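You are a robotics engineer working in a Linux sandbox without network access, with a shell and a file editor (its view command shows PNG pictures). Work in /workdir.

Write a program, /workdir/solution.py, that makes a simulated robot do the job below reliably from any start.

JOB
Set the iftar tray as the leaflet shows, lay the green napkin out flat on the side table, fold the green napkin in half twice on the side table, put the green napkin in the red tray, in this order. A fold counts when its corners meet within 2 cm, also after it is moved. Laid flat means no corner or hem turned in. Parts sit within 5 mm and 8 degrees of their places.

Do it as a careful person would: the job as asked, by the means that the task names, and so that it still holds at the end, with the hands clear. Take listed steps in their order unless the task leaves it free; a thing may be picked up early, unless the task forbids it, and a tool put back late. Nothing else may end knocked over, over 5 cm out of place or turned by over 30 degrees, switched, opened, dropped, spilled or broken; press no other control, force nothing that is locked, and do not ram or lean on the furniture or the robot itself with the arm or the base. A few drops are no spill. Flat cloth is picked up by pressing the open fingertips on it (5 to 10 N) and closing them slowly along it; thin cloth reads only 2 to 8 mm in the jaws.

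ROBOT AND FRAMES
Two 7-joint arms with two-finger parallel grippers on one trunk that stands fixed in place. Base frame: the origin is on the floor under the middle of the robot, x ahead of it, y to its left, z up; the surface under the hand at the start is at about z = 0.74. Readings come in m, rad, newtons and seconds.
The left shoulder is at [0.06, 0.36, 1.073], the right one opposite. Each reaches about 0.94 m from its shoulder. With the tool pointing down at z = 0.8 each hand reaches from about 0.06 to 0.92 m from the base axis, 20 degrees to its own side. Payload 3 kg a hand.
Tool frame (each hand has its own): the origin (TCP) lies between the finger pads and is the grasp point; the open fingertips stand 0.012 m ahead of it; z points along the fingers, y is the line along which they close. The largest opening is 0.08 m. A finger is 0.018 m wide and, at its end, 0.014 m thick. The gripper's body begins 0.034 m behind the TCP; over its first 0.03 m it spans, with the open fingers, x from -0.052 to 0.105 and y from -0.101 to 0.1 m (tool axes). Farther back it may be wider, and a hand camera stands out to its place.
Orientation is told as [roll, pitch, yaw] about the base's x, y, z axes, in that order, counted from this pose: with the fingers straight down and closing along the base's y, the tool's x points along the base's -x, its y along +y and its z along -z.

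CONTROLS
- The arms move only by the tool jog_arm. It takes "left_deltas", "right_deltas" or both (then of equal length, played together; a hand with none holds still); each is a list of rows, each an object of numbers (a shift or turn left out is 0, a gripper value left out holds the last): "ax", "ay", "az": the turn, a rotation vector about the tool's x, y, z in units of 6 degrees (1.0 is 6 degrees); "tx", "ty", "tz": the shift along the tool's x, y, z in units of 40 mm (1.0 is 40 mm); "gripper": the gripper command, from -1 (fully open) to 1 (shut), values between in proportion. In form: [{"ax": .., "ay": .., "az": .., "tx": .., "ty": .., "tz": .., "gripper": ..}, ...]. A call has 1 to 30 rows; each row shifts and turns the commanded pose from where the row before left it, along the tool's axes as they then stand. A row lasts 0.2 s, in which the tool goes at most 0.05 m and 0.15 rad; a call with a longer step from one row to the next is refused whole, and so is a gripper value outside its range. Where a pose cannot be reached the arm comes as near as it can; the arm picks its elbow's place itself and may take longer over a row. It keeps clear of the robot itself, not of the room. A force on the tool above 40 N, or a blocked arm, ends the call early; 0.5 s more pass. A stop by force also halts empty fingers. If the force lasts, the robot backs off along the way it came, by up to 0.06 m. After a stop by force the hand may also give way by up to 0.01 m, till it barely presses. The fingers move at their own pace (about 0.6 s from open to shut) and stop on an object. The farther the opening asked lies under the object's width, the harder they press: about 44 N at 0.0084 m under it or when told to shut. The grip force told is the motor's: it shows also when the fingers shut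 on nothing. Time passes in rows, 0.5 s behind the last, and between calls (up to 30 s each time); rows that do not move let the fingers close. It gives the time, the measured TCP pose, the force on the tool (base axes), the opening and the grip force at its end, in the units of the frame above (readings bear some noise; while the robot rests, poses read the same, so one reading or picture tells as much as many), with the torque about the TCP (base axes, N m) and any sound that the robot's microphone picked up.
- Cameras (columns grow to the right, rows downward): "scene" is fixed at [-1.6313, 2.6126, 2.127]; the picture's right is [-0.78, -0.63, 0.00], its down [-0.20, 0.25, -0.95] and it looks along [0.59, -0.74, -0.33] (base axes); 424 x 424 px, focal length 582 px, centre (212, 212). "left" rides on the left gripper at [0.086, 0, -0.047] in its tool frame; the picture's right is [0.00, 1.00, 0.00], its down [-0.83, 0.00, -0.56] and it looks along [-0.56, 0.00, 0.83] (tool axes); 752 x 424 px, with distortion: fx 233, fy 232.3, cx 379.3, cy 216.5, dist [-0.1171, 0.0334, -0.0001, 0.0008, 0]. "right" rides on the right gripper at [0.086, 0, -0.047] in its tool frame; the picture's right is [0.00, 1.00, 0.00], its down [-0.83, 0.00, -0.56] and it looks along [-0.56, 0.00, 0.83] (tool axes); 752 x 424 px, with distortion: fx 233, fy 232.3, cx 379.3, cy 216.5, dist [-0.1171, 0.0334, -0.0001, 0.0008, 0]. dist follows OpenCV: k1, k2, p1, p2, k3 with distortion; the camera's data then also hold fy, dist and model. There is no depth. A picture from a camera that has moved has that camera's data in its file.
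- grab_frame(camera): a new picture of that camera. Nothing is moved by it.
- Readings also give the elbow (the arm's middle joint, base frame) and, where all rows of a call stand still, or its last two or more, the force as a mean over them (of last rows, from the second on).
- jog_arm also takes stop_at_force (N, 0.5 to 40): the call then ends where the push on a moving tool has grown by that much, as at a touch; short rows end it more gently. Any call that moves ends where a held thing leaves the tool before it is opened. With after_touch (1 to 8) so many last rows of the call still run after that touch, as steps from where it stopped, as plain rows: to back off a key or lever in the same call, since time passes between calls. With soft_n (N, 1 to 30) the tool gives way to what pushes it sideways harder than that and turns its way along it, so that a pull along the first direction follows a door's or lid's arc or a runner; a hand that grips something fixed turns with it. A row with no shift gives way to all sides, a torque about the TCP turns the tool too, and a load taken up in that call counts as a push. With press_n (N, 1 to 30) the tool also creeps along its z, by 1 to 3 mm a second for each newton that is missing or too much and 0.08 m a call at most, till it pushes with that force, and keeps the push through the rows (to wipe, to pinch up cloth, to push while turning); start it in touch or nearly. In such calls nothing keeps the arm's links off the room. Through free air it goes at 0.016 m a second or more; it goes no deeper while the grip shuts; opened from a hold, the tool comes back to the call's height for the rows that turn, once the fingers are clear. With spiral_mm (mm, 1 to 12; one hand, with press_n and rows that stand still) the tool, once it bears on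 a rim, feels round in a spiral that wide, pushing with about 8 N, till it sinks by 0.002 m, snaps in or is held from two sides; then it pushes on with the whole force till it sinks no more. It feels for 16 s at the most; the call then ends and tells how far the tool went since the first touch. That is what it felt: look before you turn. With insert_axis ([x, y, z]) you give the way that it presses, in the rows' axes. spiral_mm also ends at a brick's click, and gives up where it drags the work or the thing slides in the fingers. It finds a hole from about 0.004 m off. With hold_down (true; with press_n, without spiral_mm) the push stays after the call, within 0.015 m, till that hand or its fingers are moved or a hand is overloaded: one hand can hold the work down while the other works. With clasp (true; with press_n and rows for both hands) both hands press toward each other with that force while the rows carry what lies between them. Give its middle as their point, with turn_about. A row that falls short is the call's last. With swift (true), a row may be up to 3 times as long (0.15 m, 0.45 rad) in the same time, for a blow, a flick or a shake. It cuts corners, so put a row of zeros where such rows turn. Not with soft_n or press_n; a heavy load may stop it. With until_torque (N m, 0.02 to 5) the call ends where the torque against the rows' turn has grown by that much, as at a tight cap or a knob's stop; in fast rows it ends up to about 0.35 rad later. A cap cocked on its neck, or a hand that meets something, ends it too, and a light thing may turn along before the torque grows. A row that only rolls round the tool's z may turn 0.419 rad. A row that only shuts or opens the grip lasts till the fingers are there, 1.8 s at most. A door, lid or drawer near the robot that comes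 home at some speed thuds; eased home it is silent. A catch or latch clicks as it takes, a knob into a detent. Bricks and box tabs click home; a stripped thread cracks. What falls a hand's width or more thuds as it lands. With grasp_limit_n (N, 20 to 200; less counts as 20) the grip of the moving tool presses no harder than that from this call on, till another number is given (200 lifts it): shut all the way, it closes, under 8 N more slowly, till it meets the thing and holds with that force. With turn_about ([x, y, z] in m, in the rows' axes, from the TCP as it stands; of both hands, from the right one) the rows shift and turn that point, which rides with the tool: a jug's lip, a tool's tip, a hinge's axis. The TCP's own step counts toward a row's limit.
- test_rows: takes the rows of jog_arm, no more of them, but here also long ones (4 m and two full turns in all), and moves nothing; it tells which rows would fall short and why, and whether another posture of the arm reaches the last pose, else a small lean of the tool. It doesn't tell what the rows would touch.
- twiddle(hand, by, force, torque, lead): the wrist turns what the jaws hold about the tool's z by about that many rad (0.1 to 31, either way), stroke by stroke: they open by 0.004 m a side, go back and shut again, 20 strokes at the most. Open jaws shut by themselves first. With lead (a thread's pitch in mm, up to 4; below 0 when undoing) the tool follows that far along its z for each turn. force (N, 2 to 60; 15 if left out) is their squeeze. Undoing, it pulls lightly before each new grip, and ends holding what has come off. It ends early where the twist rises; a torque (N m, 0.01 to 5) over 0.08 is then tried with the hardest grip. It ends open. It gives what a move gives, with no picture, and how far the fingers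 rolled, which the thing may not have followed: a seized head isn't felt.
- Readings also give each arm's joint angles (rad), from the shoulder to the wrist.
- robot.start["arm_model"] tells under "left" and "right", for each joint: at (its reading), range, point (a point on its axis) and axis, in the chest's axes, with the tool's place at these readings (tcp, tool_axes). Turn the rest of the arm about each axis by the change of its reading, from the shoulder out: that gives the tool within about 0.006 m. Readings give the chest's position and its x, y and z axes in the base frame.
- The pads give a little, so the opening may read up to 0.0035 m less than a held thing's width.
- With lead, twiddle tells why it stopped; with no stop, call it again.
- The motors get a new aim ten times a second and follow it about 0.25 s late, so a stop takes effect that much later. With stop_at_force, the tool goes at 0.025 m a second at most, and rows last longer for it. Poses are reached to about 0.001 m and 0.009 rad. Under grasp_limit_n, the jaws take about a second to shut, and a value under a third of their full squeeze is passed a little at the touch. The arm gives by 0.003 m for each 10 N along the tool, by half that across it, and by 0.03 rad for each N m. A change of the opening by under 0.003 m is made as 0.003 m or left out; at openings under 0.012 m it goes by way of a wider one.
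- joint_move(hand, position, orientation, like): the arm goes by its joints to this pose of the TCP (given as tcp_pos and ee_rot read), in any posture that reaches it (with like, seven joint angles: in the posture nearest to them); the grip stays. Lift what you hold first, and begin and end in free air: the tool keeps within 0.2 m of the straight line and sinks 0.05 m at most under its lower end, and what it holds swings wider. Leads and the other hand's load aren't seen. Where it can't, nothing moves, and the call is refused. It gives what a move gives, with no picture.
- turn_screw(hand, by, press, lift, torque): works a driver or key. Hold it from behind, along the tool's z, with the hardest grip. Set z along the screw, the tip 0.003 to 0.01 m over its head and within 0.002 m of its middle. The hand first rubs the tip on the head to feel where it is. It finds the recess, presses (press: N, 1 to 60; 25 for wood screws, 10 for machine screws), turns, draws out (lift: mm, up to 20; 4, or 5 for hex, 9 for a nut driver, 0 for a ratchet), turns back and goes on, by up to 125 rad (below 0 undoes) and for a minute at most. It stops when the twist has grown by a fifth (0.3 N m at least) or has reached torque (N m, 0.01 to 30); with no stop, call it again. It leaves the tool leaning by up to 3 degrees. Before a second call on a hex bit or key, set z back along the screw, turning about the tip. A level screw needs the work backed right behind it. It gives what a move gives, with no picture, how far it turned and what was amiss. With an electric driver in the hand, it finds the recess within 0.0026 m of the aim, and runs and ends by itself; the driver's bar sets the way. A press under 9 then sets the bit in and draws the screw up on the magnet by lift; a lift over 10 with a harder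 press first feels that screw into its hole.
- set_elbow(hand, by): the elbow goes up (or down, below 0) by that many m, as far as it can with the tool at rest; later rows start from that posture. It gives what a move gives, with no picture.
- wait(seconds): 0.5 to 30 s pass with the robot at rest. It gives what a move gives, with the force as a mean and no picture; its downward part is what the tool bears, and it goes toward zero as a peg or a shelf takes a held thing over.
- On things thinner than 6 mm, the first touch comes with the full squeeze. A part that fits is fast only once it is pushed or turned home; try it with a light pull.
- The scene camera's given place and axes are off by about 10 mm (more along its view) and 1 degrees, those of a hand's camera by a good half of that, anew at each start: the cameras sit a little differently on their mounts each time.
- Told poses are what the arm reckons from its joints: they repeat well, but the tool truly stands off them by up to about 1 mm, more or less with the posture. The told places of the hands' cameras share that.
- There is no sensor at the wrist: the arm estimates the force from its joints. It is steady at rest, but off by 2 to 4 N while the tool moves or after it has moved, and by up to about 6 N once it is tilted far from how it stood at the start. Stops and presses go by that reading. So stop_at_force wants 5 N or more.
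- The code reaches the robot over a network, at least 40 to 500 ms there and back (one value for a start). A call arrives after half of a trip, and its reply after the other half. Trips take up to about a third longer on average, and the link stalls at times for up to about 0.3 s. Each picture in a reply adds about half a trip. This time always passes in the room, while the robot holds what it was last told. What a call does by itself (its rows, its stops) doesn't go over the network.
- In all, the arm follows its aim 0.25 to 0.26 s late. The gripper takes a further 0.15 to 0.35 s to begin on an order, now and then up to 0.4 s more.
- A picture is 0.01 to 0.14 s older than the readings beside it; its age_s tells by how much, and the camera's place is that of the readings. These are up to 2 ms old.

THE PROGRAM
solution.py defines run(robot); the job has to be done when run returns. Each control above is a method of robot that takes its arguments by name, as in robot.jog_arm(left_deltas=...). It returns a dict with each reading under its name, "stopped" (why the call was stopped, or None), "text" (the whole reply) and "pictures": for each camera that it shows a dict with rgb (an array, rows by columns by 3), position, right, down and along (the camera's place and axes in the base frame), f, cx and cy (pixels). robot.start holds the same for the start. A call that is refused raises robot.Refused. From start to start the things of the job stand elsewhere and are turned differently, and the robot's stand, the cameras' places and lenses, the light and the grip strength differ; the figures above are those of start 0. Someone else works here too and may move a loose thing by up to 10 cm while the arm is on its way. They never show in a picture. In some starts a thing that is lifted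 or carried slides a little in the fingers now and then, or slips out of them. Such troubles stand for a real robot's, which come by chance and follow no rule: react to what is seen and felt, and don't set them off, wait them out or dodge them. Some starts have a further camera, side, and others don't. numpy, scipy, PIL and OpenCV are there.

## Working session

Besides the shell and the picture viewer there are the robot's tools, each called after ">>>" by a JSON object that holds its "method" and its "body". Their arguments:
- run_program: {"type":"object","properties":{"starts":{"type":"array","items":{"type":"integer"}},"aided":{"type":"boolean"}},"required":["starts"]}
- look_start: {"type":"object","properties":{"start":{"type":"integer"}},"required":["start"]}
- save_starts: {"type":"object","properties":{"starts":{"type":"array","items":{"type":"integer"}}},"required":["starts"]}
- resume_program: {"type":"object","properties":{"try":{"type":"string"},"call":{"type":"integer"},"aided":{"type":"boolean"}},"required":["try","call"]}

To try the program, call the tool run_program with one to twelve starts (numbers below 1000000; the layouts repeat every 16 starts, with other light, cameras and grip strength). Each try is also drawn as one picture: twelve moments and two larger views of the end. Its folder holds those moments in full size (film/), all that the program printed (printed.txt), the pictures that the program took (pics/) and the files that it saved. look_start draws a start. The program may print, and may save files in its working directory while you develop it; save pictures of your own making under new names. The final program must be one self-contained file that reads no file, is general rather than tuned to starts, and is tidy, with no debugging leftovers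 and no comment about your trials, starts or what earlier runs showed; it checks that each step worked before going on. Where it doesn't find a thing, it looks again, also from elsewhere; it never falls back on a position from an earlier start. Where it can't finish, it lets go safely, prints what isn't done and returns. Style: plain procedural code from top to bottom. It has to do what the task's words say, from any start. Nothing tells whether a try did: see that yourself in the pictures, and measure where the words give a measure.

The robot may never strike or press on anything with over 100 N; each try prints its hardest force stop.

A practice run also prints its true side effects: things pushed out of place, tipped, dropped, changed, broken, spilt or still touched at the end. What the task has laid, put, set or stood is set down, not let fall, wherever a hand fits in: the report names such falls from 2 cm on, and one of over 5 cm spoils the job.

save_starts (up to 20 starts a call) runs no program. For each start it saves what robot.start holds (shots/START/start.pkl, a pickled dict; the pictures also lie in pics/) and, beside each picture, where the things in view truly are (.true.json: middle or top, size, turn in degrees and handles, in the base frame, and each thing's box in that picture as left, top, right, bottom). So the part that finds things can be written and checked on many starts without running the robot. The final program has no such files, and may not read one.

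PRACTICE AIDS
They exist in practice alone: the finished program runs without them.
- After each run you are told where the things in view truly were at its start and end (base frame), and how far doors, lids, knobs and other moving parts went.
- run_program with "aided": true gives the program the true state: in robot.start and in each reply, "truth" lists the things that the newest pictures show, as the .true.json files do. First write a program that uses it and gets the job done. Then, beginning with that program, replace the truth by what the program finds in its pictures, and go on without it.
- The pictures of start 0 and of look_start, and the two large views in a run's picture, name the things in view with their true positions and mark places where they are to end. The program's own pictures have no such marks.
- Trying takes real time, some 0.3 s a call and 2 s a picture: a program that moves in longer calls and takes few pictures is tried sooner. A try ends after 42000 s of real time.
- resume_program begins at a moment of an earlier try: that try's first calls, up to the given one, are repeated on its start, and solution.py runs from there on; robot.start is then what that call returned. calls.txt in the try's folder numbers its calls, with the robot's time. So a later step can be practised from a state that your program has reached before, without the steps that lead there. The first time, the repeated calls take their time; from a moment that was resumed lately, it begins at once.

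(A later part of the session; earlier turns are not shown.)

```bash
cd /workdir; cat src/f_setting.py src/k_run.py
```

```text
# ---------------------------------------------------------------- setting the tray with the right hand

LEAFLET_ORDER = ("coaster", "glass", "cover", "bowl", "date", "date", "date")
STANDS_ON = {"glass": "coaster", "cover": "glass", "date": "bowl"}
FIRST_DATE = LEAFLET_ORDER.index("date")
DATE_PLACES = (0.0, 0.019, -0.019)    # side by side in the bowl, toward the glass
DATE_IN_HAND = np.array([0.0, 0.0, 0.0085])
YAWS = range(0, 360, 15)
# Circles that make up each part: how far along its axis, and their radius.
PROFILE = {"coaster": ((0, 0.03), (-0.016, 0.027)),
           "glass": np.linspace((0, 0.029), (-0.088, 0.024), 9),
           "cover": ((-0.009, 0.025), (0, 0.031), (0.005, 0.018), (0.024, 0.007)),
           "bowl": ((0, 0.042), (0, 0.039), (-0.004, 0.038), (-0.008, 0.0365), (-0.025, 0.034)),
           "date": ((-0.017, 0.004), (-0.009, 0.008), (0, 0.009), (0.009, 0.008), (0.017, 0.004))}
# For each way of gripping: the opening to come with, and the least and the most that the jaws read on the part.
JAWS = {"coaster": (0.08, 0.05, 0.064), "glass": (0.08, 0.054, 0.062), "cover": (0.044, 0.009, 0.02), "bowl": (0.026, 0.0012, 0.008),
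        "date": (0.05, 0.029, 0.038), "date across": (0.031, 0.012, 0.026), "date askew": (0.046, 0.012, 0.038),
        "glass across": (0.076, 0.045, 0.062)}


def points_of(part):
    ring = circle(72) @ crosswise(part["axis"], np.array([0.6, 0.5, 0.62]))
    return np.vstack([part["centre"] + along * part["axis"] + radius * ring for along, radius in PROFILE[part["kind"]]])


def note_parts(*more):
    S["obstacles"]["parts"] = np.vstack([np.zeros((0, 3))] + [points_of(part) for part in (*S["loose"], *S["set"], *more)])


def close_views(middle, views=()):
    """These views, and as many more from close by as make two."""
    views = list(views)
    for more in (50, -20, 100):
        if len(views) < 2:
            views += filter(None, [look_at("right", middle, bearing("right", middle) + more, 30, 0.2)])
    require(views, "there is no room for a close look")
    return views


def look_closer(part, views=()):
    """The part as two close views show it near the pose it was last known in, or None if it is not there."""
    middle = middle_of(part)
    views = close_views(middle, views)
    if part["kind"] == "date":
        part = best_of(views, "date", *resting_poses("date", middle[:2]))
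    part = measured(views, part)
    return part if is_there(part) and part["match"] > 0.19 else None


def survey(spots, kinds):
    """Look down on these spots (x, y and the way to look) for the board and for the parts of these kinds that are not yet set."""
    views = list(filter(None, [look_at("right", at(spot, BOARD_Z), spot[2], 30, 0.28) for spot in spots]))
    require(views, "there is no room to look for the parts")
    board = None if "board" in S else find_board(views)
    if board is not None:
        S["board"] = board
        S["obstacles"]["board"] = raised(placed(board, plan_grid(-BOARD_HALF, BOARD_HALF + 0.001, 0.005).reshape(-1, 2)), BOARD_Z - 0.003)
    S["loose"] = [part for part in S["loose"] if part["kind"] not in kinds]
    for kind in kinds:
        missing = LEAFLET_ORDER[len(S["set"]):].count(kind)
        if missing:
            found = find_parts(views, kind, S["loose"] + S["set"], 3 if kind == "glass" else missing)
            sure = (look_closer(part) if kind == "glass" and part["match"] < 0.32 else part for part in found)
            S["loose"] += itertools.islice(filter(None, sure), missing)
            note_parts()


def loose_parts(kind):
    """The parts of this kind that lie about, looked for where the last one was lost and then from ever new places."""
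    if "lost at" in S:
        xy = S.pop("lost at")
        survey([np.r_[xy, bearing("right", xy) + more] for more in (-20, 40, 100)], [kind])
    for spots in (((-0.15, -0.24, 80), (0.02, -0.34, 80), (0.17, -0.3, 80)),
                  ((0.12, -0.12, 70), (0.0, 0.0, 60), (-0.1, -0.16, 60)),
                  ((-0.1, -0.38, 20), (0.05, -0.22, 0), (0.2, -0.42, 10))):
        if all(part["kind"] != kind for part in S["loose"]):
            survey(np.array(spots) + at(S["tray"], 0), ("cover", "bowl", "coaster", "date", "glass"))
    found = [part for part in S["loose"] if part["kind"] == kind]
    require(found, f"no {kind} is to be seen")
    return found


def tipped(axis, slope):
    """The least turn that gives this axis that slope in degrees."""
    return turn(np.cross(axis, UP), slope - np.degrees(np.arcsin(np.clip(axis[2], -1, 1))))


def grips_of(part, how, pitch=0.0):
    """Poses in which the hand may grip the part in this way, each with how much less it is liked."""
    centre, axis = part["centre"], part["axis"]
    along = heading(axis)
    if how == "glass across":
        return [((middle_of(part) + slide * axis + 0.005 * UP, attitude(along + more, lean, roll)), abs(lean) + abs(roll) + 1000 * abs(slide))
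                for more, lean, roll, slide in itertools.product((0, 180), (0, -15, 15), (0, -15, 15), (0, -0.015, 0.015, -0.028, 0.028))]
    if how in ("date across", "date askew"):
        turns = [(attitude(along + more, lean), abs(wrap(more, 180)) + 2 * abs(lean)) for more in YAWS for lean in (0, -24, 24, -38, 38)
                 if how == "date askew" or abs(wrap(more, 180)) <= 30]
        return [((centre - rise * axes[:, 2] + slide * axes[:, 0], axes), askew / 3 + 3000 * (abs(slide) + rise))
                for axes, askew in turns for rise in (0.0075, 0.01) for slide in (0, -0.005, 0.005)]
    if how == "date":
        leans = [(pitch + facets * DATE_FACET + off, 2 * abs(off)) for facets in (-1, 0, 1) for off in (0, -8, 8)]
        turns = [(attitude(along + more, lean), abs(lean) + dislike) for more in (90, -90) for lean, dislike in leans if abs(lean) < 46]
        return [((centre - axes @ DATE_IN_HAND, axes), dislike) for axes, dislike in turns if tilt_of(part) < 12]
    if on_its_side(part):
        return [((centre - 0.016 * axis, attitude(along, lean)), 55 - lean) for lean in (55, 48)]
    level = tipped(axis, 90).T
    if how == "bowl":
        walls = [(level @ attitude(yaw), side, lean) for yaw in YAWS for side in (1, -1) for lean in (16, 6)]
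        return [((centre + side * 0.04 * axes[:, 1], turn(axes[:, 0], side * lean) @ axes), 32 - 2 * lean) for axes, side, lean in walls]
    rise = {"coaster": 0.0, "glass": -0.012, "cover": 0.022}[how]
    return [((centre + (rise + shallow) * axis, level @ attitude(yaw, lean)), abs(lean) + 3000 * shallow)
            for yaw in YAWS for lean in (0, -14, 14) for shallow in (0.0, 0.004)]


def ease(goal, opening):
    """How much room hand and arm have in this pose, and how little the wrist is twisted. Below 0 there is no room."""
    wrist, twist, bend = wrist_of("right", *goal)
    tips = goal[0] + np.vstack([box_corners(*box.T) for box in hand_boxes(opening)[:2]]) @ goal[1].T
    room = min(clearance(*goal, opening, ("held",)) - S["margin"], tips[:, 2].min() - TABLE_Z - 0.001,
               reach_margin("right", *goal) + 0.03, np.linalg.norm(wrist[:2]) - FOLDED_ARM, 0.001 * (bend + 22))
    return room if room < 0 else 0.05 + min(room, 0.012) + 0.1 * min(reach_margin("right", *goal), 0.03) - 0.012 * (twist / 120) ** 2


def backed(goal, distance):
    return goal[0] - distance * goal[1][:, 2], goal[1]


def lifted(goal, height):
    return goal[0] + height * UP, goal[1]


def ranked(grips, opening):
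    """The poses among the grips that leave room, the easiest first."""
    eased = [(ease(goal, opening), dislike, goal) for goal, dislike in grips]
    return [goal for room, _, goal in sorted(eased, key=lambda e: 0.0004 * e[1] - e[0]) if room > 0]


def with_room_at_seat(part, grips):
    """Those of the grips round an upright part with which it can also be put on its seat, liked the more the easier that is."""
    kind = part["kind"]
    there = grips_of(dict(part, centre=seat_of(kind), axis=UP), kind)
    rooms = np.reshape([ease(goal, JAWS[kind][0]) for goal, _ in there], (len(YAWS), -1)).max(0)
    return [(goal, dislike - 2500 * room) for (goal, dislike), room in zip(grips, itertools.cycle(rooms)) if room > 0]


def come_near(goals, near, opening):
    """Take the hand to the pose near the first of the goals that the arm reaches, and give that goal, or None."""
    for goal in goals[:10]:
        path = route("right", near(goal), 0.0, opening)
        if feasible({"right": path + [goal]}):
            follow({"right": path}, step=0.035 if S["held"] else 0.045, opening=None if S["held"] else opening)
            return goal
    return None


def most_like(goals, goal):
    require(goals, "the hand finds no room")
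    return min(goals, key=lambda g: np.linalg.norm(g[0] - goal[0]) + 0.1 * np.linalg.norm(g[1] - goal[1]))


def in_hand():
    """The held part in the base frame, after a check that the jaws still read its width."""
    held, (place, axes) = S["held"], pose("right")
    require(JAWS[held["how"]][1] < gap("right") < JAWS[held["how"]][2], f"the {held['kind']} is not in the fingers")
    return dict(held, centre=place + axes @ held["centre"], axis=axes @ held["axis"])


def note_held(part):
    place, axes = pose("right")
    S["held"] = dict(part, centre=(part["centre"] - place) @ axes, axis=part["axis"] @ axes)


def take(part, how, pitch=0.0):
    """Look at the part once more from just above it, grip it and lift it. Tells whether there was room for this grip."""
    kind, opening = part["kind"], JAWS[how][0]
    note_parts()
    grips = grips_of(part, how, pitch)
    goals = ranked(grips if kind == "date" or on_its_side(part) else with_room_at_seat(part, grips), opening)
    note_parts(part)
    straighten("right")
    goal = come_near(goals, lambda g: backed(g, 0.065 if kind == "glass" else 0.05), opening)
    if goal is None:
        return False
    view = look("right")
    require(is_there(measured([view], part)), f"the {kind} is no longer where it was seen")
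    part = measured([view, view], part, part["views"])
    note_parts()
    goal = most_like([grip for grip, _ in grips_of(part, how, pitch) if ease(grip, opening) > -0.004], goal)
    follow({"right": [backed(goal, 0.04), goal]}, step=0.003 if kind == "date" else 0.005, stop_at_force=8)
    set_fingers("right", 0.0, grasp_limit_n=20 if kind == "date" else 25)
    closing = pose("right")[1][:, 1] * (how != "bowl")
    note_held(dict(part, how=how, origin=goal, centre=part["centre"] - closing * ((part["centre"] - pose("right")[0]) @ closing)))
    in_hand()
    move("right", *lifted(goal, 0.035), step=0.015)
    return True


def ways_to_put(centre, slope):
    """Poses of the hand that bring the held part's own point to centre, its axis at that slope."""
    level = pose("right")[1] if S["held"]["kind"] == "date" else tipped(in_hand()["axis"], slope) @ pose("right")[1]
    return [(centre - axes @ S["held"]["centre"], axes) for axes in (turn(UP, yaw) @ level for yaw in YAWS)]


def set_down(goal, leeway=0.012):
    """Lower the held part to goal or till it touches, let it go and draw the hand back."""
    move("right", *lifted(goal, 0.022), step=0.015)
    kind = in_hand()["kind"]
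    jog(rows_along({"right": [lifted(goal, height) for height in (0.004, 0.002, 0.001, 0.0)]}, 0.004), stop_at_force=7)
    in_hand()
    require(pose("right")[0][2] < goal[0][2] + leeway, f"the {kind} met something on its way down")
    set_fingers("right", min(gap("right") + (0.006 if kind == "date" else 0.016), MAX_GAP))
    S["held"] = None
    move("right", *backed(pose("right"), 0.055), step=0.015)


def look_after(part):
    """The part as it is seen, from where the hand stands and from above, near the pose in which it was let go."""
    note_parts(part)
    S["lost at"] = middle_of(part)[:2]
    seen = look_closer(part, [look("right")])
    require(seen, f"the {part['kind']} is not where it was let go")
    return seen


def lay_ready(part, pitch):
    """Move a lying glass or a date, that cannot be gripped as its place needs, to a spot where it can."""
    kind = part["kind"]
    require(any(take(part, how) for how in JAWS if how.startswith(kind + " ")), f"the hand finds no room at the {kind}")
    if kind == "glass":
        middle, slope = at(placed(S["tray"], [0, -0.03]), TRAY_Z + GLASS_LYING), np.degrees(GLASS_SLOPE)
    else:
        spots = placed(S.get("board", S["tray"]), plan_grid([-0.1, -0.04], [0.101, 0.041], 0.02).reshape(-1, 2))
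        spot = max(spots, key=lambda xy: min(np.linalg.norm(S["obstacles"]["parts"][:, :2] - xy, axis=1).min(), 0.09)
                   - 0.5 * abs(np.linalg.norm(xy - SHOULDER["right"][:2]) - 0.42) + 0.2 * np.linalg.norm(xy - seat_of("cover")[:2]))
        middle, slope = at(spot, surface_z(spot) + HEIGHT[kind] + 0.001 + 0.008 * abs(in_hand()["axis"][2])), 0

    def laid(axes):
        axis = axes @ S["held"]["axis"]
        axis = tipped(axis, slope) @ axis
        return {"kind": kind, "axis": axis, "centre": middle + axis * (HEIGHT[kind] / 2 if kind == "glass" else 0)}

    goals = [(laid(axes)["centre"] - axes @ S["held"]["centre"], axes) for _, axes in ways_to_put(middle, slope)]
    after = [max(ease(grip, JAWS[kind][0]) - 0.0004 * dislike for grip, dislike in grips_of(laid(goal[1]), kind, pitch)) for goal in goals]
    opening = gap("right") + 0.016
    goal = come_near(ranked([(g, -2500 * room) for g, room in zip(goals, after) if room > 0], opening), lambda g: lifted(g, 0.035), opening)
    require(goal, f"the hand finds no room to lay the {kind} down")
    part = laid(goal[1])
    set_down(goal)
    S["loose"].append(look_after(part))


def seat_of(kind):
    """Where a part of this kind belongs; for dates, the middle of their row."""
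    ring = placed(S["tray"], BOWL_RING if kind in ("bowl", "date") else GLASS_RING)
    below = next((part["centre"][:2] for part in S["set"] if part["kind"] == STANDS_ON.get(kind)), ring)
    return at(below + np.clip((ring - below) / 2, -0.0008, 0.0008), SEAT_Z[kind])


def in_row(along):
    """The place in the bowl that far along the row of dates."""
    return seat_of("date") + along * at(direction(S["tray"][2]), 0)


def row_so_far():
    """How far along the row each date in the bowl lies."""
    return [(date["centre"] - seat_of("date"))[:2] @ direction(S["tray"][2]) for date in S["set"][FIRST_DATE:]]


def next_in_row():
    """The place for the next date, moved a little where a neighbour leaves it too little room."""
    free = list(DATE_PLACES)
    for along in row_so_far():
        del free[np.abs(np.subtract(free, along)).argmin()]
    crowding = sum(np.sign(free[0] - along) * max(2 * RADIUS["date"] + 0.0005 - abs(free[0] - along), 0) for along in row_so_far())
    return in_row(free[0] + np.clip(crowding, -0.0025, 0.0025))


def dates_in_bowl(views):
    """The dates that these views show in the bowl."""
    row, across = at(direction(S["tray"][2]), 0), raised(direction(S["tray"][2] + np.array([70, 80, 90, 100, 110])).T, 0)
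    centres = seat_of("date") + np.multiply.outer(np.arange(-0.026, 0.027, 0.002), row)
    guesses = [best_of(views, "date", np.repeat(centre + np.outer([-0.003, 0, 0.003], across[2]), 5, 0), np.tile(across, (3, 1))) for centre in centres]
    dates = []
    for guess in sorted(guesses, key=lambda date: -date["match"]):
        if guess["match"] > 0.15 and all(abs((guess["centre"] - date["centre"]) @ row) > 0.014 for date in dates):
            dates += filter(is_there, [refine(views, guess, (0.001, 0.001, 0), (0.05, 0.05, 0))])
    return dates[:len(DATE_PLACES)]


def count_dates(*views):
    """Look into the bowl, and take the dates that lie in it as set."""
    S["set"][FIRST_DATE:] = dates_in_bowl(close_views(seat_of("date"), views))
    note_parts()


def over_bowl(offset):
    """Poses, as low as the fingers get, that hold a date over its place: they do not fit between it and the bowl's wall."""
    goals, seat = [], next_in_row()
    for (more, pitch), roll in itertools.product(((0, 0), (0, -8), (0, -16), (180, 24), (180, 30), (180, 36)), (0, -7, 7)):
        axes = attitude(S["tray"][2] + more, pitch, roll)
        poses = ((seat + height * UP - axes @ offset, axes) for height in np.arange(0.009, 0.024, 0.0005))
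        goals += itertools.islice((p for p in poses if clearance(*p, 0.041, ("held",)) > 0.0015), 1)
    goals = [goal for goal in goals if min(ease(lifted(goal, height), 0.04) for height in (0.012, 0.02, 0.03)) > 0]
    return sorted(goals, key=lambda goal: goal[0][2] + 0.1 * abs(goal[1][2, 1]) + 0.005 * (wrist_of("right", *goal)[1] / 110) ** 4)


def check_seat(view, kind):
    """Measure in this view what the part is to sit on. Tells whether that is still there."""
    if kind not in STANDS_ON:
        return kind == "bowl" or len(ring_pixels(view, seat_of(kind)[:2], 0.004)) > 20
    step = LEAFLET_ORDER.index(STANDS_ON[kind])
    below = refine([view], dict(S["set"][step], axis=UP), (0.002, 0.002, 0), 0)
    if below["match"] < 0.17:
        del S["set"][step:]
        return False
    if np.linalg.norm(below["centre"] - S["set"][step]["centre"]) > 0.0025:
        S["set"][step] = below
        note_parts()
    return True


def ways_to_seat(kind):
    if kind == "date":
        return over_bowl(S["held"]["centre"])
    return ranked([(goal, 0) for goal in ways_to_put(seat_of(kind), 90)], min(gap("right") + 0.016, MAX_GAP))


def bring_to_seat(kind):
    """Carry the held part over its seat, look at both once more, and set it down."""
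    for _ in range(3):
        goal = come_near(ways_to_seat(kind), lambda g: lifted(g, 0.045), gap("right"))
        require(goal, f"the hand finds no room at the seat of the {kind}")
        view = look("right")
        if kind != "date":
            note_held(refine([view], in_hand(), (0, 0, 0.002), 0))
        if check_seat(view, kind):
            set_down(most_like(ways_to_seat(kind), goal), 0.006 if kind == "glass" else 0.012)
            return
        require(kind == "coaster" and find_tray("right"), f"the seat of the {kind} is no longer where it was")
    raise RuntimeError("the tray does not keep still")


def roll_aside(along):
    """Roll the first date, that has not stayed in the bowl's middle, on to the place at that side with the shut fingertips."""
    side, axes = np.sign(along), over_bowl(DATE_IN_HAND)[0][1]
    corners = box_corners([-0.009, 0.009], [0], [TIP]) @ axes.T
    edge = corners[(side * corners[:, :2] @ direction(S["tray"][2])).argmax()]
    start, end = [(at(in_row(side * way) - edge, SEAT_Z["date"] - 0.002 - corners[:, 2].min()), axes)
                  for way in (abs(along) - 0.015, DATE_PLACES[1] - 0.011)]
    require(come_near([start], lambda g: backed(g, 0.05), 0.0), "the hand finds no room over the bowl")
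    follow({"right": [start, end]}, step=0.002, stop_at_force=6)
    move("right", *backed(end, 0.055), step=0.015)
    count_dates(look("right"))


def check_set(kind):
    """Look at the part that was just let go on its seat. It counts as set if it is in its place, and as loose if not."""
    if kind == "date":
        S["lost at"] = seat_of(kind)[:2]
        count_dates(look("right"))
        if len(row_so_far()) == 1 and 0.0035 < abs(row_so_far()[0]) < DATE_PLACES[1] - 0.0035:
            roll_aside(row_so_far()[0])
    else:
        part = look_after({"kind": kind, "centre": seat_of(kind), "axis": UP})
        if np.linalg.norm((part["centre"] - seat_of(kind))[:2]) < 0.003 and tilt_of(part) < 7:
            S["set"].append(dict(part, centre=at(part["centre"], SEAT_Z[kind])))
        else:
            S["loose"].append(part)


def set_next_part():
    """Do what comes next for the leaflet's next part, and count it as set once it is seen in its place."""
    kind, pitch = LEAFLET_ORDER[len(S["set"])], 0.0
    if kind == "date":
        goals = over_bowl(DATE_IN_HAND)
        require(goals, "the hand finds no room over the bowl")
        pitch = wrap(np.degrees(np.arcsin(goals[0][1][2, 0])), DATE_FACET)
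    part = max(loose_parts(kind), key=lambda p: reach_margin("right", p["centre"], attitude(45)) + 5 * p["centre"][2] - tries_near(p["centre"]))
    tries = tries_near(part["centre"])
    S["tried"].append(part["centre"][:2])
    S["lost at"], S["margin"] = middle_of(part)[:2], max(0.004 - 0.001 * tries, 0.001)
    S["loose"] = [other_part for other_part in S["loose"] if other_part is not part]
    part = tries and look_closer(part) or part
    if take(part, kind, pitch):
        bring_to_seat(kind)
        check_set(kind)
    else:
        require(kind == "date" or on_its_side(part), f"the hand finds no room at the {kind}")
        lay_ready(part, pitch)
    del S["lost at"]
    note_parts()


def put_back():
    """After a step on the tray broke off: set a part that is still held back where it was, and rise."""
    attempt(move, "right", *lifted(pose("right"), 0.04), step=0.007)
    if S["held"] and gap("right") < 0.0012:
        S["lost at"] = pose("right")[0][:2]
    elif S["held"]:
        come_near([S["held"]["origin"]], lambda g: lifted(g, 0.035), gap("right"))
        jog(rows_along({"right": [(at(pose("right")[0], S["held"]["origin"][0][2]), pose("right")[1])]}, 0.005), stop_at_force=7)
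        set_fingers("right", min(gap("right") + 0.016, MAX_GAP))
        attempt(move, "right", *backed(pose("right"), 0.055), step=0.015)
    S["held"] = None
    attempt(move, "right", *in_reach("right", at(pose("right")[0], max(pose("right")[0][2], 0.88)), pose("right")[1]))


def set_tray():
    """Set the parts in the leaflet's order. Tells whether all of them were set."""
    for _ in range(24):
        if len(S["set"]) < len(LEAFLET_ORDER) and not attempt(set_next_part):
            put_back()
            if len(S["set"]) >= FIRST_DATE:
                attempt(count_dates)
    return len(S["set"]) == len(LEAFLET_ORDER)


def look_round():
    """Find tray, leaflet and table, and measure how both cameras sit on the hands."""
    move("left", [0.45, pose("left")[0][1] + 0.2, 1.07])
    require(find_tray("right"), "the tray is not to be seen")
    require(locate_leaflet("right"), "the leaflet is not to be seen")
    park("right")
    views = calibrate("left", [])
    require(measure_table(), "the table's edges are not to be seen")
    park("left")
    calibrate("right", views)


# ---------------------------------------------------------------- the job

def run(robot):
    S.clear()
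    S.update(robot=robot, reading=robot.start, mount={hand: np.zeros(6) for hand in HANDS},
             obstacles={}, wall=-1.0, table=(0.0, 1.0), held=None, loose=[], set=[], tried=[], margin=0.004)
    done = set()
    if any(attempt(look_round) for _ in range(3)) and set_tray():
        done.add(SET)
        see_to_napkin(done)
        for hand in HANDS:
            attempt(park, hand)
    for step in (SET, LAY, FOLD, PUT):
        print(f"{'Done' if step in done else 'NOT done'}: {step}.")
```

```bash
cd /workdir; cat src/h_napkin.py src/i_air.py src/j_cloth.py
```

```text
# ---------------------------------------------------------------- seeing the napkin

NAPKIN = 0.30
CHECK = 0.0294        # from stripe to stripe of its pattern; a stripe runs along each hem
STRIPE_OFF = 0.0045   # the middle stripe runs this far to one side of the middle
CLOTH_CELL = 0.001
TOWARD_ROBOT = direction(180)
LEFTWARD = direction(90)


def napkin_in(view, middle, z):
    """The napkin's outline (counter-clockwise from above) and the plan it was taken from, or None."""
    grid = plan_grid(middle - 0.36, middle + 0.36, CLOTH_CELL)
    rgb, valid = plan_of(view, grid, z)
    red, green, blue = np.moveaxis(cv2.GaussianBlur(rgb, (0, 0), 0.8), -1, 0)
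    greenness = (green - red) / (green + 15)
    plain = np.median(greenness[valid & (np.abs(greenness) < 0.2)])
    mask = ((greenness > plain + 0.12) & (green > blue) & valid).astype(np.uint8)
    mask &= cv2.dilate(cv2.erode((greenness > plain + 0.22).astype(np.uint8), np.ones((5, 5))), np.ones((41, 41)))
    mask = cv2.morphologyEx(mask, cv2.MORPH_OPEN, np.ones((3, 3)))
    mask = cv2.morphologyEx(mask, cv2.MORPH_CLOSE, cv2.getStructuringElement(cv2.MORPH_ELLIPSE, (21, 21)))
    contour = max(cv2.findContours(mask, cv2.RETR_EXTERNAL, cv2.CHAIN_APPROX_NONE)[0], key=cv2.contourArea, default=None)
    if contour is None or cv2.contourArea(contour) * CLOTH_CELL ** 2 < 0.004:
        return None
    filled = cv2.fillPoly(np.zeros_like(mask), [contour], 1)
    outline = grid[contour[:, 0, 1], contour[:, 0, 0]]
    if cv2.contourArea(outline.astype(np.float32), oriented=True) < 0:
        outline = outline[::-1]
    hidden = cv2.erode(valid.astype(np.uint8), np.ones((7, 7)), borderValue=0) == 0
    return {"outline": outline, "middle": grid[filled > 0].mean(0), "area": filled.sum() * CLOTH_CELL ** 2,
            "whole": not (hidden & (filled > 0)).any(), "origin": grid[0, 0], "light": np.log(rgb[..., 0] + 20)}


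def light_at(napkin, grid):
    return sample(napkin["light"], ((grid - napkin["origin"]) / CLOTH_CELL)[..., ::-1])


def weave_at(napkin, xy):
    """The checked pattern round xy as a complex number: its clearness, and four times its heading."""
    light = cv2.GaussianBlur(light_at(napkin, xy + plan_grid([-0.02, -0.02], [0.02, 0.02], CLOTH_CELL)), (0, 0), 1.2)
    slope = np.gradient(light, axis=0) + 1j * np.gradient(light, axis=1)
    return (np.abs(slope) ** 2 * np.exp(4j * np.angle(slope))).sum() / ((np.abs(slope) ** 2).sum() + 1e-9)


def evenness(napkin, xy, along):
    """How plainly the checks show under a pinch at xy that closes along this heading: about 0.9 where one layer lies flat."""
    patch = plan_grid([-1.5 * CHECK, -CHECK / 2], [1.5 * CHECK, CHECK / 2], CLOTH_CELL)
    light = ndimage.gaussian_filter(light_at(napkin, placed(np.r_[xy, along], patch)), 1.5)
    waves = (light - light.mean())[..., None] * np.exp(2j * np.pi * patch / CHECK)
    return np.abs(waves.mean((0, 1))).sum() / (light.std() + 1e-6)


def depth_in(napkin, xy):
    """How far xy lies inside the outline."""
    return cv2.pointPolygonTest(napkin["outline"].astype(np.float32), tuple(map(float, xy)), True)


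def corners_of(napkin):
    """Tips of the outline, those most like a flat corner first, each with the heading of its diagonal."""
    outline, tips = napkin["outline"], []
    for i in range(0, len(outline), 2):
        sides = unit(outline[(i + 40) % len(outline)] - outline[i]), unit(outline[i - 40] - outline[i])
        inward = left_of(unit(sides[0] - sides[1]))
        if inward @ sides[0] > 0.3:
            weave = -weave_at(napkin, outline[i] + 0.04 * inward) * np.exp(-4j * np.radians(heading(inward)))
            tips.append((inward @ sides[0], weave, outline[i], heading(inward) + np.angle(weave, deg=True) / 4))
    tips = [tip for tip in tips if all(tip[0] >= other[0] or np.linalg.norm(tip[2] - other[2]) > 0.03 for other in tips)]
    return [tip[2:] for tip in sorted(tips, key=lambda tip: abs(tip[0] - 0.7) - tip[1].real)]


def rectangle_of(napkin):
    """The least rectangle round the outline: its frame, its sides, and how far the outline stays from its corners."""
    centre, sides, angle = cv2.minAreaRect((napkin["outline"] / CLOTH_CELL).astype(np.float32))
    frame, sides = np.r_[np.array(centre) * CLOTH_CELL, angle], np.array(sides) * CLOTH_CELL
    if sides[0] < sides[1]:
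        frame[2], sides = angle - 90, sides[::-1]
    corners = placed(frame, np.array([[1, 1], [-1, 1], [-1, -1], [1, -1]]) * sides / 2)
    return frame, sides, np.linalg.norm(napkin["outline"][:, None] - corners, axis=2).min(0)


def bluntness(napkin):
    """The width of the bluntest corner just behind its tip: a corner that is turned in ends broad."""
    local = within(rectangle_of(napkin)[0] + [0, 0, 45], napkin["outline"])
    return max(np.ptp(across[along > along.max() - 0.004]) for along, across in (local.T, -local.T, local.T[::-1], -local.T[::-1]))


def edge_toward(napkin, way):
    """The middle of the napkin's side that faces this way, its outward direction, and how far off the other side is."""
    frame, sides, _ = rectangle_of(napkin)
    quarter = round((heading(way) - frame[2]) / 90)
    outward = direction(frame[2] + 90 * quarter)
    return frame[:2] + outward * sides[quarter % 2] / 2, outward, sides[quarter % 2]


def halfway(napkin, ends, way):
    """The napkin's middle on the lines along way through both ends, from its outline and its middle stripe."""
    strip = plan_grid([-1.5 * CHECK, -0.008], [1.5 * CHECK, 0.008], CLOTH_CELL)
    middles, stripes = [], []
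    for xy in ends:
        local = within(np.r_[xy, heading(way)], napkin["outline"])
        hems = local[np.abs(local[:, 1]) < 0.004, 0]
        middles.append(xy + (hems.min() + hems.max()) / 2 * way)
        light = light_at(napkin, placed(np.r_[middles[-1], heading(way)], strip)).mean(1)
        stripes.append(np.angle((light - light.mean()) @ np.exp(2j * np.pi * strip[:, 0, 0] / CHECK)) * CHECK / (2 * np.pi))
    return middles + np.outer(stripes - np.sign(sum(stripes)) * STRIPE_OFF, way)


def fold_line(napkin):
    """Middle, way and span for a pair of hands on the napkin's middle line."""
    edge, way, width = edge_toward(napkin, TOWARD_ROBOT)
    left, right = halfway(napkin, edge - way * width / 2 + np.outer([-0.12, 0.12], left_of(way)), way)
    return (left + right) / 2, left_of(unit(left - right)), np.linalg.norm(left - right)


def shear_of(napkin):
    """How far the far hem of the flat napkin is set off to the left against the near one, across its middle line."""
    middle, way, _ = fold_line(napkin)
    along, across = within(np.r_[middle, heading(-way)], napkin["outline"]).T
    return sum(end * across[(np.abs(along - 0.12 * end) < 0.015) & (side * across > 0.1)].mean() for end in (1, -1) for side in (1, -1)) * 0.625


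def lies_flat(napkin, leeway):
    """Whether the napkin lies open and square, with no ridge on its middle line. The white of a stripe may clip one corner."""
    _, sides, missing = rectangle_of(napkin)
    if sides.min() < NAPKIN - 0.006 or napkin["area"] < (0.97 - 2 * leeway) * NAPKIN ** 2 or bluntness(napkin) > 0.03:
        return False
    middle, way, _ = fold_line(napkin)
    even = min(evenness(napkin, middle + aside * left_of(way), heading(way)) for aside in np.linspace(-0.12, 0.12, 5)) > 0.76
    return even and (np.sort(missing)[2:] < [0.0125 + leeway / 2, 0.02]).all() and abs(shear_of(napkin)) < 0.012 + leeway


def lies_folded(napkin, leeway):
    """Whether the napkin fills a square of half its side: layers that do not meet would make it larger or cut its corners."""
    _, sides, missing = rectangle_of(napkin)
    return np.abs(sides - NAPKIN / 2).max() < 0.009 + leeway and missing.max() < 0.015


def see_napkin(middle):
    """Look down on the napkin with the left camera, from new places until it is wholly in the picture."""
    napkin, axes = None, attitude(-90, 18)
    for aside in ([0, 0], [0, 0.15], [0.15, 0], [-0.15, 0], [0, -0.15], [0, -0.3]):
        spot = napkin["middle"] if napkin else middle + aside
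        camera = at(np.clip(spot, [0.36, -0.3], [0.62, 0.7]) + 0.04 * axes[:2, 0], 1.1)
        travel("left", in_reach("left", camera - axes @ CAMERA_PLACE, axes), 0.9)
        napkin = napkin_in(look("left"), spot, surface_z(spot) + 0.002)
        if napkin and napkin["whole"]:
            break
    require(napkin, "the napkin is not to be seen")
    return napkin


# ---------------------------------------------------------------- seeing the hanging napkin

def cloth_pixels(view):
    """1 where the picture shows the napkin."""
    if "cloth" not in view:
        red, green, blue = np.moveaxis(cv2.GaussianBlur(view["rgb"].astype(np.float32), (0, 0), 0.8), -1, 0)
        greenness = (green - red) / (green + 15)
        plain = np.median(greenness[np.abs(greenness) < 0.15])
        mask = ((greenness > plain + 0.14) & (green > 1.08 * blue)).astype(np.uint8)
        mask = cv2.morphologyEx(mask, cv2.MORPH_OPEN, np.ones((2, 2)))
        mask = cv2.morphologyEx(mask, cv2.MORPH_CLOSE, cv2.getStructuringElement(cv2.MORPH_ELLIPSE, (21, 21)))
        view["cloth"] = cv2.fillPoly(mask, cv2.findContours(mask, cv2.RETR_EXTERNAL, cv2.CHAIN_APPROX_SIMPLE)[0], 1)
        view["paleness"] = -greenness
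        view["off_cloth"] = ndimage.distance_transform_edt(1 - view["cloth"]).astype(np.float32) * clear_pixels(view)
    return view["cloth"]


def off_cloth(views, points):
    """How far each point lies outside the napkin's outline in the view that shows it farthest out, in metres."""
    points = np.asarray(points)
    rows = np.resize(points.reshape(-1, 3), (points.size // 3000 + 1, 1000, 3))
    farthest = 0
    for view in views:
        cloth_pixels(view)
        depth = (rows - camera_pose(view)[0]) @ camera_pose(view)[1][:, 2]
        farthest = np.maximum(farthest, sample(view["off_cloth"], project(view, rows)) * depth / view["f"])
    return farthest.ravel()[:points.size // 3].reshape(points.shape[:-1])


def hull_of(views, low, high, cell):
    """The points of a box that no view shows to be free of cloth."""
    points = np.stack(np.meshgrid(*(np.arange(a, b, cell) for a, b in zip(low, high)), indexing="ij"), -1).reshape(-1, 3)
    for view in views:
        points = points[off_cloth([view], points) < 0.004] if len(points) else points
    shown = sum(sample(cloth_pixels(view), project(view, points[:32000, None]))[:, 0] for view in views) if len(points) else 0
    return points[:32000][shown > len(views) / 2].reshape(-1, 3)


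def wing_axes(places):
    """Corners under a hand at the origin, with the ways up their hems and along their wings.

    A place is x, y, the distance from the hand, the wing's heading, and the hem's slant within the wing."""
    corners = np.column_stack([places[:, :2], -np.sqrt(places[:, 2] ** 2 - (places[:, :2] ** 2).sum(1))])
    wings = raised(direction(places[:, 3]).T, 0)
    ups = -corners / places[:, 2:3] + places[:, 4:5] * wings
    ups /= np.linalg.norm(ups, axis=1, keepdims=True)
    wings -= ups * (wings * ups).sum(1, keepdims=True)
    return corners, ups, wings / np.linalg.norm(wings, axis=1, keepdims=True)


def corner_pixels(view, places):
    """Where the view shows each corner, a point 6 cm up its hem and one 3 cm along its wing."""
    corners, ups, wings = wing_axes(places)
    return project(view, np.stack([corners, corners + 0.06 * ups, corners + 0.03 * wings], 1))


def corner_match(view, places, steps):
    """How well the view shows the checks at each place (1 at best), and how far their stripes run on beyond the hems (0 to 1)."""
    checks = [np.arange(1 - steps, count * steps + 1, dtype=np.float32) / steps for count in (3.5, 1.5)]
    corner, up, along = corner_pixels(view, places).astype(np.float32).swapaxes(0, 1)[:, :, None, None]
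    pixels = (corner + (up - corner) * (0.005 + CHECK * checks[0][:, None, None]) / 0.06
              + (along - corner) * (0.005 + CHECK * checks[1][:, None]) / 0.03)
    pale = sample(view["paleness"], pixels.reshape(len(places), -1, 2)).reshape(pixels.shape[:3])
    stripes = [np.exp(-(wrap(c[c >= 0], 1) / 0.14) ** 2) for c in checks]
    pattern, inside = np.maximum.outer(*stripes), pale[:, steps - 1:, steps - 1:]
    match = (inside * (pattern - pattern.mean())).mean((1, 2)) / pattern.std() / (inside.std((1, 2)) + 0.004)
    overrun = 0
    for rows, stripe in zip((pale, pale.swapaxes(1, 2)), stripes):
        strength = (stripe - stripe.mean()) @ rows[:, steps - 1:]
        overrun = overrun + np.clip(strength[:, :steps // 2].mean(1) / np.maximum(strength[:, steps + 1:2 * steps - 2].mean(1), 1e-3), 0, 1) / 2
    return match, overrun


def corner_guesses(views):
    """Distinct places within the napkin's outline at which the views show something like a side corner."""
    across = np.arange(-0.11, 0.11, 0.004)
    places = np.stack(np.meshgrid(across, across, 0.258, np.arange(0, 360, 20.0), 0.07), -1).reshape(-1, 5)
    corners, ups, wings = wing_axes(places)
    outside = sum(off_cloth([view], corners + 0.01 * ups + np.multiply.outer([0.012, 0.04], wings)).max(0) > 0.004 for view in views)
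    places = np.vstack([places[outside < 3] + [0, 0, more, 0, 0] for more in np.arange(-0.008, 0.05, 0.005)])
    require(len(places), "the hanging napkin is not to be seen")
    worth = []
    for some in np.array_split(places, len(places) // 20000 + 1):
        matches, overruns = np.stack([corner_match(view, some, 4) for view in views], 1)
        worth += list((np.maximum(matches - 0.25, 0) * (1 - overruns)).sum(0))
    places, guesses = places[np.argsort(worth)[::-1][:5000]], []
    while len(places) and len(guesses) < 60:
        guesses.append(places[0])
        places = places[(np.linalg.norm(places[:, :3] - places[0, :3], axis=1) > 0.012) | (np.abs(wrap(places[:, 3] - places[0, 3])) > 45)]
    return np.array(guesses)


def side_corners(views):
    """The side corners of a napkin that hangs by a corner from the origin, the surest first: worth, place and way along the wing."""
    places, chance = corner_guesses(views), np.random.default_rng(0)
    for leeway, keep in ((1.0, 20), (0.6, 10)):
        limit, fits = leeway * np.array([0.008, 0.008, 0.005, 30, 0.15]), []
        for view in views:
            best = places
            for scatter in (0.4, 0.28, 0.2, 0.14):
                near = best[:, None] + scatter * limit * chance.normal(size=(len(places), 50, 5)) * (np.arange(50) > 0)[:, None]
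                near = np.clip(near, places[:, None] - limit, places[:, None] + limit)
                near[..., 4] = np.clip(near[..., 4], -0.2, 0.3)
                best = near[np.arange(len(places)), corner_match(view, near.reshape(-1, 5), 6)[0].reshape(len(places), -1).argmax(1)]
            fits.append((corner_pixels(view, best), *corner_match(view, best, 6)))
        pixels, matches, overruns = map(np.array, zip(*fits))
        weights = np.maximum(matches - 0.6, 0) * (1 - 1.5 * overruns)

        def misses(place, i):
            seen = np.array([corner_pixels(view, place[None])[0] for view in views]) - pixels[:, i]
< truncated lines 264-410 >
...hing(aside):
    """The right hand's pose for looking at the hanging napkin, so many degrees round it."""
    return at(HANGING + 0.2 * direction(aside - 81), 1.12), attitude(100 + aside, -65)


def grips_on(hand, napkin):
    """Poses in which the hand can pinch the napkin near a corner, with both fingertips well on the cloth and off the tray's rim.

    Places where one layer lies flat come first, those that have been tried before come late."""
    spots = []
    for rank, (corner, diagonal) in enumerate(corners_of(napkin)):
        for (along, inward, worth), side in itertools.product(PINCH_SPOTS, (1, -1)):
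            hem, across = direction(diagonal - 45 * side), direction(diagonal + 45 * side)
            xy = corner + along * hem + inward * across
            tips = xy + np.outer([-0.027, 0.027], hem)
            in_tray = (np.abs(within(S["tray"], tips)) < TRAY_HALF - 0.025).all()
            if min(depth_in(napkin, tip) for tip in tips) > 0.013 and (in_tray or free_around(tips) > 0.025):
                worth += evenness(napkin, xy, heading(hem)) - 0.22 * min(rank, 2) - 0.2 * tries_near(xy)
                spots.append((worth, at(xy, PINCH_Z + in_tray * (TRAY_Z - TABLE_Z)), heading(across)))
    for _, place, yaw in sorted(spots, key=lambda spot: -spot[0]):
        for pitch, more in itertools.product((0, -12, 12, -22, 22), (0, 180)):
            axes = attitude(yaw + more, pitch)
            if reach_margin(hand, place, axes) > 0.005 and clearance(place, axes, PINCH_GAP) > 0.008:
                yield place, axes


def lift_napkin(hand, napkin):
    """Pinch the napkin and lift it till it hangs. Tells whether this hand had room for that."""
    place, axes = next(grips_on(hand, napkin), (None, None))
    if place is None:
        return False
    S["tried"].append(place[:2])
    park(other(hand))
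    pinch({hand: (place, axes)})
    clear = place[:2] + 0.4 * (napkin["middle"] - place[:2])
    follow({hand: [in_reach(hand, at(clear, 0.95), axes), in_reach(hand, at(clear, 1.15), attitude(60 if hand == "right" else -60, -30))]})
    require(holds_cloth(hand), "the napkin slipped out")
    return True


def fingers_up(twist, pitch=-160):
    return axes_of([twist, *angles_of("left", attitude(-110, pitch))[1:]])


def take_lowest_corner():
    """Take the hanging napkin's lowest corner with the left hand, and let it hang from that."""
    follow({"right": [(at(HANGING, 1.28), attitude(60, -45)), (at(HANGING, 1.55), attitude(60, -70))]})
    beside, below = at(HANGING + [0.06, 0.2], 1.2), at(HANGING + [0.05, 0.045], 1.165)
    follow({"left": [(beside + [-0.05, 0.1, 0], attitude(-110, -50)), (beside, attitude(-110, -100))]}, opening=MAX_GAP)
    views = [look("left")]
    for twist in (-170, -110, -50, 10):
        move("left", below + 0.07 * at(unit(fingers_up(twist)[:2, 0]), 0), fingers_up(twist))
        views.append(look("left"))
    found = lowest_tip(views, pose("right")[0] + [0.02, 0.02, 0])
    require(found and found[0][2] < 1.38, "no corner of the napkin hangs free")
    tip, way, plane = found
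    lower = max(tip[2] - 1.27, 0) * UP
    move("right", pose("right")[0] - lower, step=0.02)
    tip, span = tip - lower, min(np.linalg.norm(pose("right")[0] + lower - tip) - 0.03, 0.25)
    twist = min(range(-140, 40, 3), key=lambda a: abs(fingers_up(a)[:2, 1] @ direction(plane)))
    follow({"left": [(tip - 0.045 * UP, fingers_up(twist)), (tip + 0.02 * way, fingers_up(twist))]}, step=0.03)
    require(shut_on_cloth("left"), "the left hand missed the corner")
    level = pose("right")[1]
    middle = at(HANGING, 1.33)
    follow({"left": [(middle + span * np.array([0, 0.48, -0.24]), fingers_up(twist, -90)), (middle + [0, 0.48 * span, 0], attitude(-65))],
            "right": [(middle + span * np.array([0, -0.24, 0.4]), level), (middle - [0, 0.52 * span, 0], level)]}, step=0.03)
    set_fingers("right", MAX_GAP)
    move("right", middle - [0, 0.21, 0])
    swing_to("right", *watching(0), like=[0.6, 0.02, -0.2, 2.14, 1.28, 1.19, -2.06])


def turn_and_watch():
    """Turn the hanging napkin before the right camera. Gives the views as if the camera had gone round it."""
    views = []
    for yaw, aside in np.linspace((-215, 25), (85, -25), 15):
        follow(by_hand([{"left": (at(HANGING, HANGING_Z), attitude(yaw)), "right": watching(aside)}] * (3 if views else 16)))
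        view = look("right")
        clear_pixels(view)
        back = turn(UP, -angles_of("left", pose("left")[1])[0])
        views.append(dict(view, tool=(back @ (view["tool"][0] - pose("left")[0]), back @ view["tool"][1])))
    return views


def wing_grasps(views):
    """Ways to take a side corner: cost, the left hand's yaw for it and its yaw once the hem is uncurled, the corner and its wing."""
    hull = hull_of(views, [-0.12, -0.12, -0.34], [0.12, 0.12, -0.2], 0.008)
    for worth, corner, wing in side_corners(views):
        sense = np.sign(np.cross(wing, corner)[2])
        flipped, curl = divmod((sense * heading(-wing) - 45) % 360, 180)
        uncurled = 90 if flipped else -90
        beside = np.vstack([corner, hull[np.abs(hull[:, 2] - corner[2] - 0.016) < 0.025]])
        for askew, twisted in itertools.product(range(-40, 41, 5), (0, -360, 360)):
            yaw = uncurled + 10 - sense * (curl + 45) + askew + twisted
            jut = ((corner - beside)[:, :2] @ direction(100 - yaw)).max()
            if worth > 0.2 and -220 <= yaw <= 88:
                cost = max(jut - 0.012, 0) / 0.04 + (askew / 70) ** 2 + abs(twisted) / 600 - min(worth, 0.8)
                yield cost, yaw, np.clip(uncurled + twisted, -90, 90), corner, wing


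def take_side_corner():
    """Take a corner next to the one that the left hand holds with the right hand. Gives the left yaw that uncurls the hem."""
    for _ in range(2):
        grasps = list(wing_grasps(turn_and_watch()))
        require(grasps, "no side corner of the napkin hangs free")
        _, yaw, uncurled, corner, wing = min(grasps, key=lambda grasp: grasp[0])
        follow(by_hand([{"left": (at(HANGING, HANGING_Z), attitude(yaw)), "right": watching(0)}] * 12))
        place = pose("left")[0] + turn(UP, yaw) @ (corner + 0.015 * wing - 0.016 * unit(corner))
        axes = attitude(100, -100)
        before = place - 0.08 * at(direction(100 + wrap(heading(wing) + yaw - 100) / 2), 0)
        move("right", before, axes, opening=WING_GAP)
        move("right", place, axes, step=0.02)
        if shut_on_cloth("right"):
            return uncurled
        follow({"right": [(before, axes), watching(0)]}, opening=MAX_GAP)
    raise RuntimeError("the right hand missed the side corner")


def lay_flat(uncurled):
    """Stretch the hem between the two hands, and draw the napkin down onto the table behind it."""
    (top, axes), low = pose("left"), pose("right")[0]
    span, yaw = np.linalg.norm(top - low), angles_of("left", axes)[0]
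    steps, end, stance = [], flat_end(), FACING if uncurled < 0 else FACING_FLIPPED
    for part in np.linspace(0, 1, 7)[1:]:
        middle = (1 - part) * (top + low) / 2 + part * np.array([0.54, end[1], 1.14])
        half = unit((1 - part) * unit(top - low) + [0, part, 0]) * span / 2
        steps.append({"left": (middle + half, axes_of([yaw + part * (uncurled - yaw), -25 * part, 0])),
                      "right": (middle - half, attitude(100 - 10 * part, -100 + 88 * part))})
    follow(by_hand(steps))
    require(all(holds_cloth(hand) for hand in HANDS), "a corner slipped out")
    follow(by_hand(laying(end, span, stance, FLAT_LAY)), step=0.023)
    jog({hand: [{"gripper": grip_value(0.06)}] for hand in HANDS})
    follow(by_hand(laying(end, span + 0.05, stance, ((-0.015, 0.06, 20), (-0.015, 0.08, 20), (0.05, 0.14, 0), (0.05, 0.24, 0)))), step=0.03)


def trail_down(hand):
    """Lay the napkin that hangs from this hand on the table, its lowest corner trailing where the right hand reaches it, and let go."""
    axes = attitude(-60) if hand == "left" else attitude(60, -10)
    start, end = flat_end() + [[0.17, -0.07], [0.03, 0.08 if hand == "left" else 0]]
    if pose(hand)[0][2] > 0.95:
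        profile = ((0, 1.2), (0, 1.12), (0.47, 0.92), (0.87, 0.79), (1, 0.768))
        path = [in_reach(hand, at(start + part * (end - start), z), axes) for part, z in profile]
        if not feasible({hand: path}):
            swing_to(hand, *path[0])
        follow({hand: path}, step=0.04)
    else:
        move(hand, at(pose(hand)[0], 0.775), step=0.025)
    let_go(hand, 0.06, 0.015 * unit(end - start))


def spread(napkin):
    """Lay the napkin out flat, or else bring it where the right hand can take it."""
    if lift_napkin("right", napkin):
        take_lowest_corner()
        lay_flat(take_side_corner())
    else:
        require(lift_napkin("left", napkin), "there is no room to pinch the napkin")
        trail_down("left")


# ---------------------------------------------------------------- folding the napkin, and putting it in the tray

def fold_once(napkin):
    """Pinch the middle line, lift it till both halves hang together, and lay them down."""
    middle, way, span = fold_line(napkin)
    end = best_end(0.31, span, ALIKE, HALF_LAY)
    pinch(pair(middle, way, span, PINCH_Z, ALIKE))
    follow(by_hand([pair(middle, way, span, 0.92, ALIKE, 10)] + laying(end, span, ALIKE, HALF_LAY)), step=0.023)
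    require(all(holds_cloth(hand) for hand in HANDS), "the fold slipped out")


def fold_again(shear):
    """Carry the left hand's end of the folded edge in a low arc over the napkin, to where the right hand let go of the other.

    The arc ends a little beyond that, the more so the more the shear has set off the first two layers."""
    beyond = np.array([0, SWING_BEYOND - shear / 3, 0])
    start, end = pose("left")[0], pose("right")[0] - 2 * beyond
    let_go("right", 0.02, 0.004 * TOWARD_ROBOT)
    park("right")
    path = []
    for angle in range(10, 181, 10):
        rise, roll = (np.interp(angle, *np.transpose(SWING)[[0, column]]) for column in (1, 2))
        radius = np.sqrt(np.sum((end - start) ** 2) / 4 - rise ** 2)
        path.append(((start + end) / 2 + at(radius * direction(90 - angle), rise), rolled(attitude(90 - angle), direction(-angle), roll)))
    follow({"left": path}, step=0.02)
    let_go("left", 0.02, 0.004 * TOWARD_ROBOT)


def slide_over_edge(napkin):
    """Press the fingertips on the folded napkin and slide it till the crease of its second fold juts over the table's edge."""
    edge, outward, width = edge_toward(napkin, LEFTWARD)
    start = edge - outward * width / 2
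    goal = np.array([np.clip(start[0], 0.45, 0.55), S["table"][1] + 0.03 - width / 2])
    path = [(at(start + part * (goal - start), PINCH_Z), attitude(-45 + part * (90 - heading(outward)))) for part in np.linspace(0, 1, 16)]
    hover("left", *path[0])
    move("left", *path[0], step=0.015)
    require(not jog({"left": [{}] * 5 + [row_between(a, b) for a, b in zip(path, path[1:])]}, press_n=7), "the napkin did not slide")
    let_go("left", PINCH_GAP, (0, 0))


def take_crease():
    """Raise the jutting crease on one finger, take all its layers by their faces, and lift the napkin till it hangs."""
    x = pose("left")[0][0]

    def beside(out, z, roll=75):
        return np.array([x, S["table"][1] + out, z]), rolled(attitude(0), LEFTWARD, roll)

    follow({"left": [beside(0.06, 0.85)]}, opening=0.07)
    follow({"left": [beside(0.06, 0.733), beside(0.009, 0.733), beside(0.011, 0.772)]}, step=0.015)
    jog({"left": [{"gripper": grip_value(opening)} for opening in (0.055, 0.04)]})
    require(shut_on_cloth("left"), "the fingers missed the crease")
    follow({"left": [beside(0.0, 0.82, 50), beside(-0.04, 0.87, 20), beside(-0.08, 0.92, 0)]}, step=0.024)


def way_into_tray(start):
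    """Poses that draw the hanging napkin along the table and over the rim into the tray's free end, clear of the parts; and their way."""
    way = min((direction(S["tray"][2] + more) for more in (0, 90, 180)), key=lambda w: w[1])
    for aside, roll in itertools.product((0, -0.01, -0.018), (15, 5)):
        middle = placed(S["tray"], FREE_END + [aside, -0.003])
        places = [at(start + part * (middle - 0.2 * way - start), z) for part, z in BRUSH]
        places += [at(middle + along * way, z) for along, z in OVER_RIM]
        path = [in_reach("left", place, rolled(attitude(heading(way) + 90), way, roll)) for place in places]
        if min(clearance(place + ahead * at(way, 0), axes, 0.02, ("tray",)) for place, axes in path for ahead in (0, 0.012)) > 0.008:
            return path, way
    raise RuntimeError("the hand finds no way into the tray")


def put_in_tray(napkin):
    """Take the folded napkin by its crease and draw it into the tray: the drag keeps its layers together."""
    slide_over_edge(napkin)
    take_crease()
    path, way = way_into_tray(pose("left")[0][:2])
    follow({"left": path}, step=0.02)
    let_go("left", 0.02, 0.012 * way)


def free_the_hands():
    """After a step on the napkin broke off: put down what is held, and take both hands away."""
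    holding = [hand for hand in HANDS if holds_cloth(hand)]
    if len(holding) == 2 and pose("left")[0][2] < 0.95:
        attempt(follow, {hand: [(at(pose(hand)[0], 0.78), pose(hand)[1])] for hand in HANDS}, step=0.025)
        holding = []
    empty = [hand for hand in HANDS if hand not in holding[:1]]
    for hand in empty:
        if pose(hand)[0][2] < 0.765:
            attempt(move, hand, at(pose(hand)[0], 0.77), step=0.015)
        set_fingers(hand, 0.05)
    attempt(follow, {hand: [(pose(hand)[0] - 0.06 * pose(hand)[1][:, 2], pose(hand)[1])] for hand in empty})
    for hand in empty:
        attempt(park, hand)
    for hand in holding[:1]:
        attempt(trail_down, hand)


def see_to_napkin(done):
    """Look at the napkin and do what comes next with it, till it lies folded in the tray. Keeps account in done."""
    mishaps, middle = 0, flat_end() + [0.13, -0.05]
    for turns in range(NAPKIN_TURNS):
        try:
            park("right")
            napkin = see_napkin(middle)
            middle = flat_end() + [0.13, 0]
            in_tray = (np.abs(within(S["tray"], napkin["outline"])) < TRAY_HALF).all()
            done -= {FOLD}
            if LAY in done and lies_folded(napkin, 0.0 if in_tray else 0.006) and mishaps < 3:
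                done.add(FOLD)
                if in_tray:
                    done.add(PUT)
                    return
                put_in_tray(napkin)
                middle = placed(S["tray"], FREE_END)
            elif lies_flat(napkin, min(0.0005 * turns, 0.006)) and mishaps < 3:
                done.add(LAY)
                fold_once(napkin)
                fold_again(shear_of(napkin))
            else:
                mishaps = 0
                spread(napkin)
        except (RuntimeError, S["robot"].Refused) as trouble:
            print(f"A step with the napkin broke off: {trouble}.")
            mishaps += 1
            free_the_hands()
```

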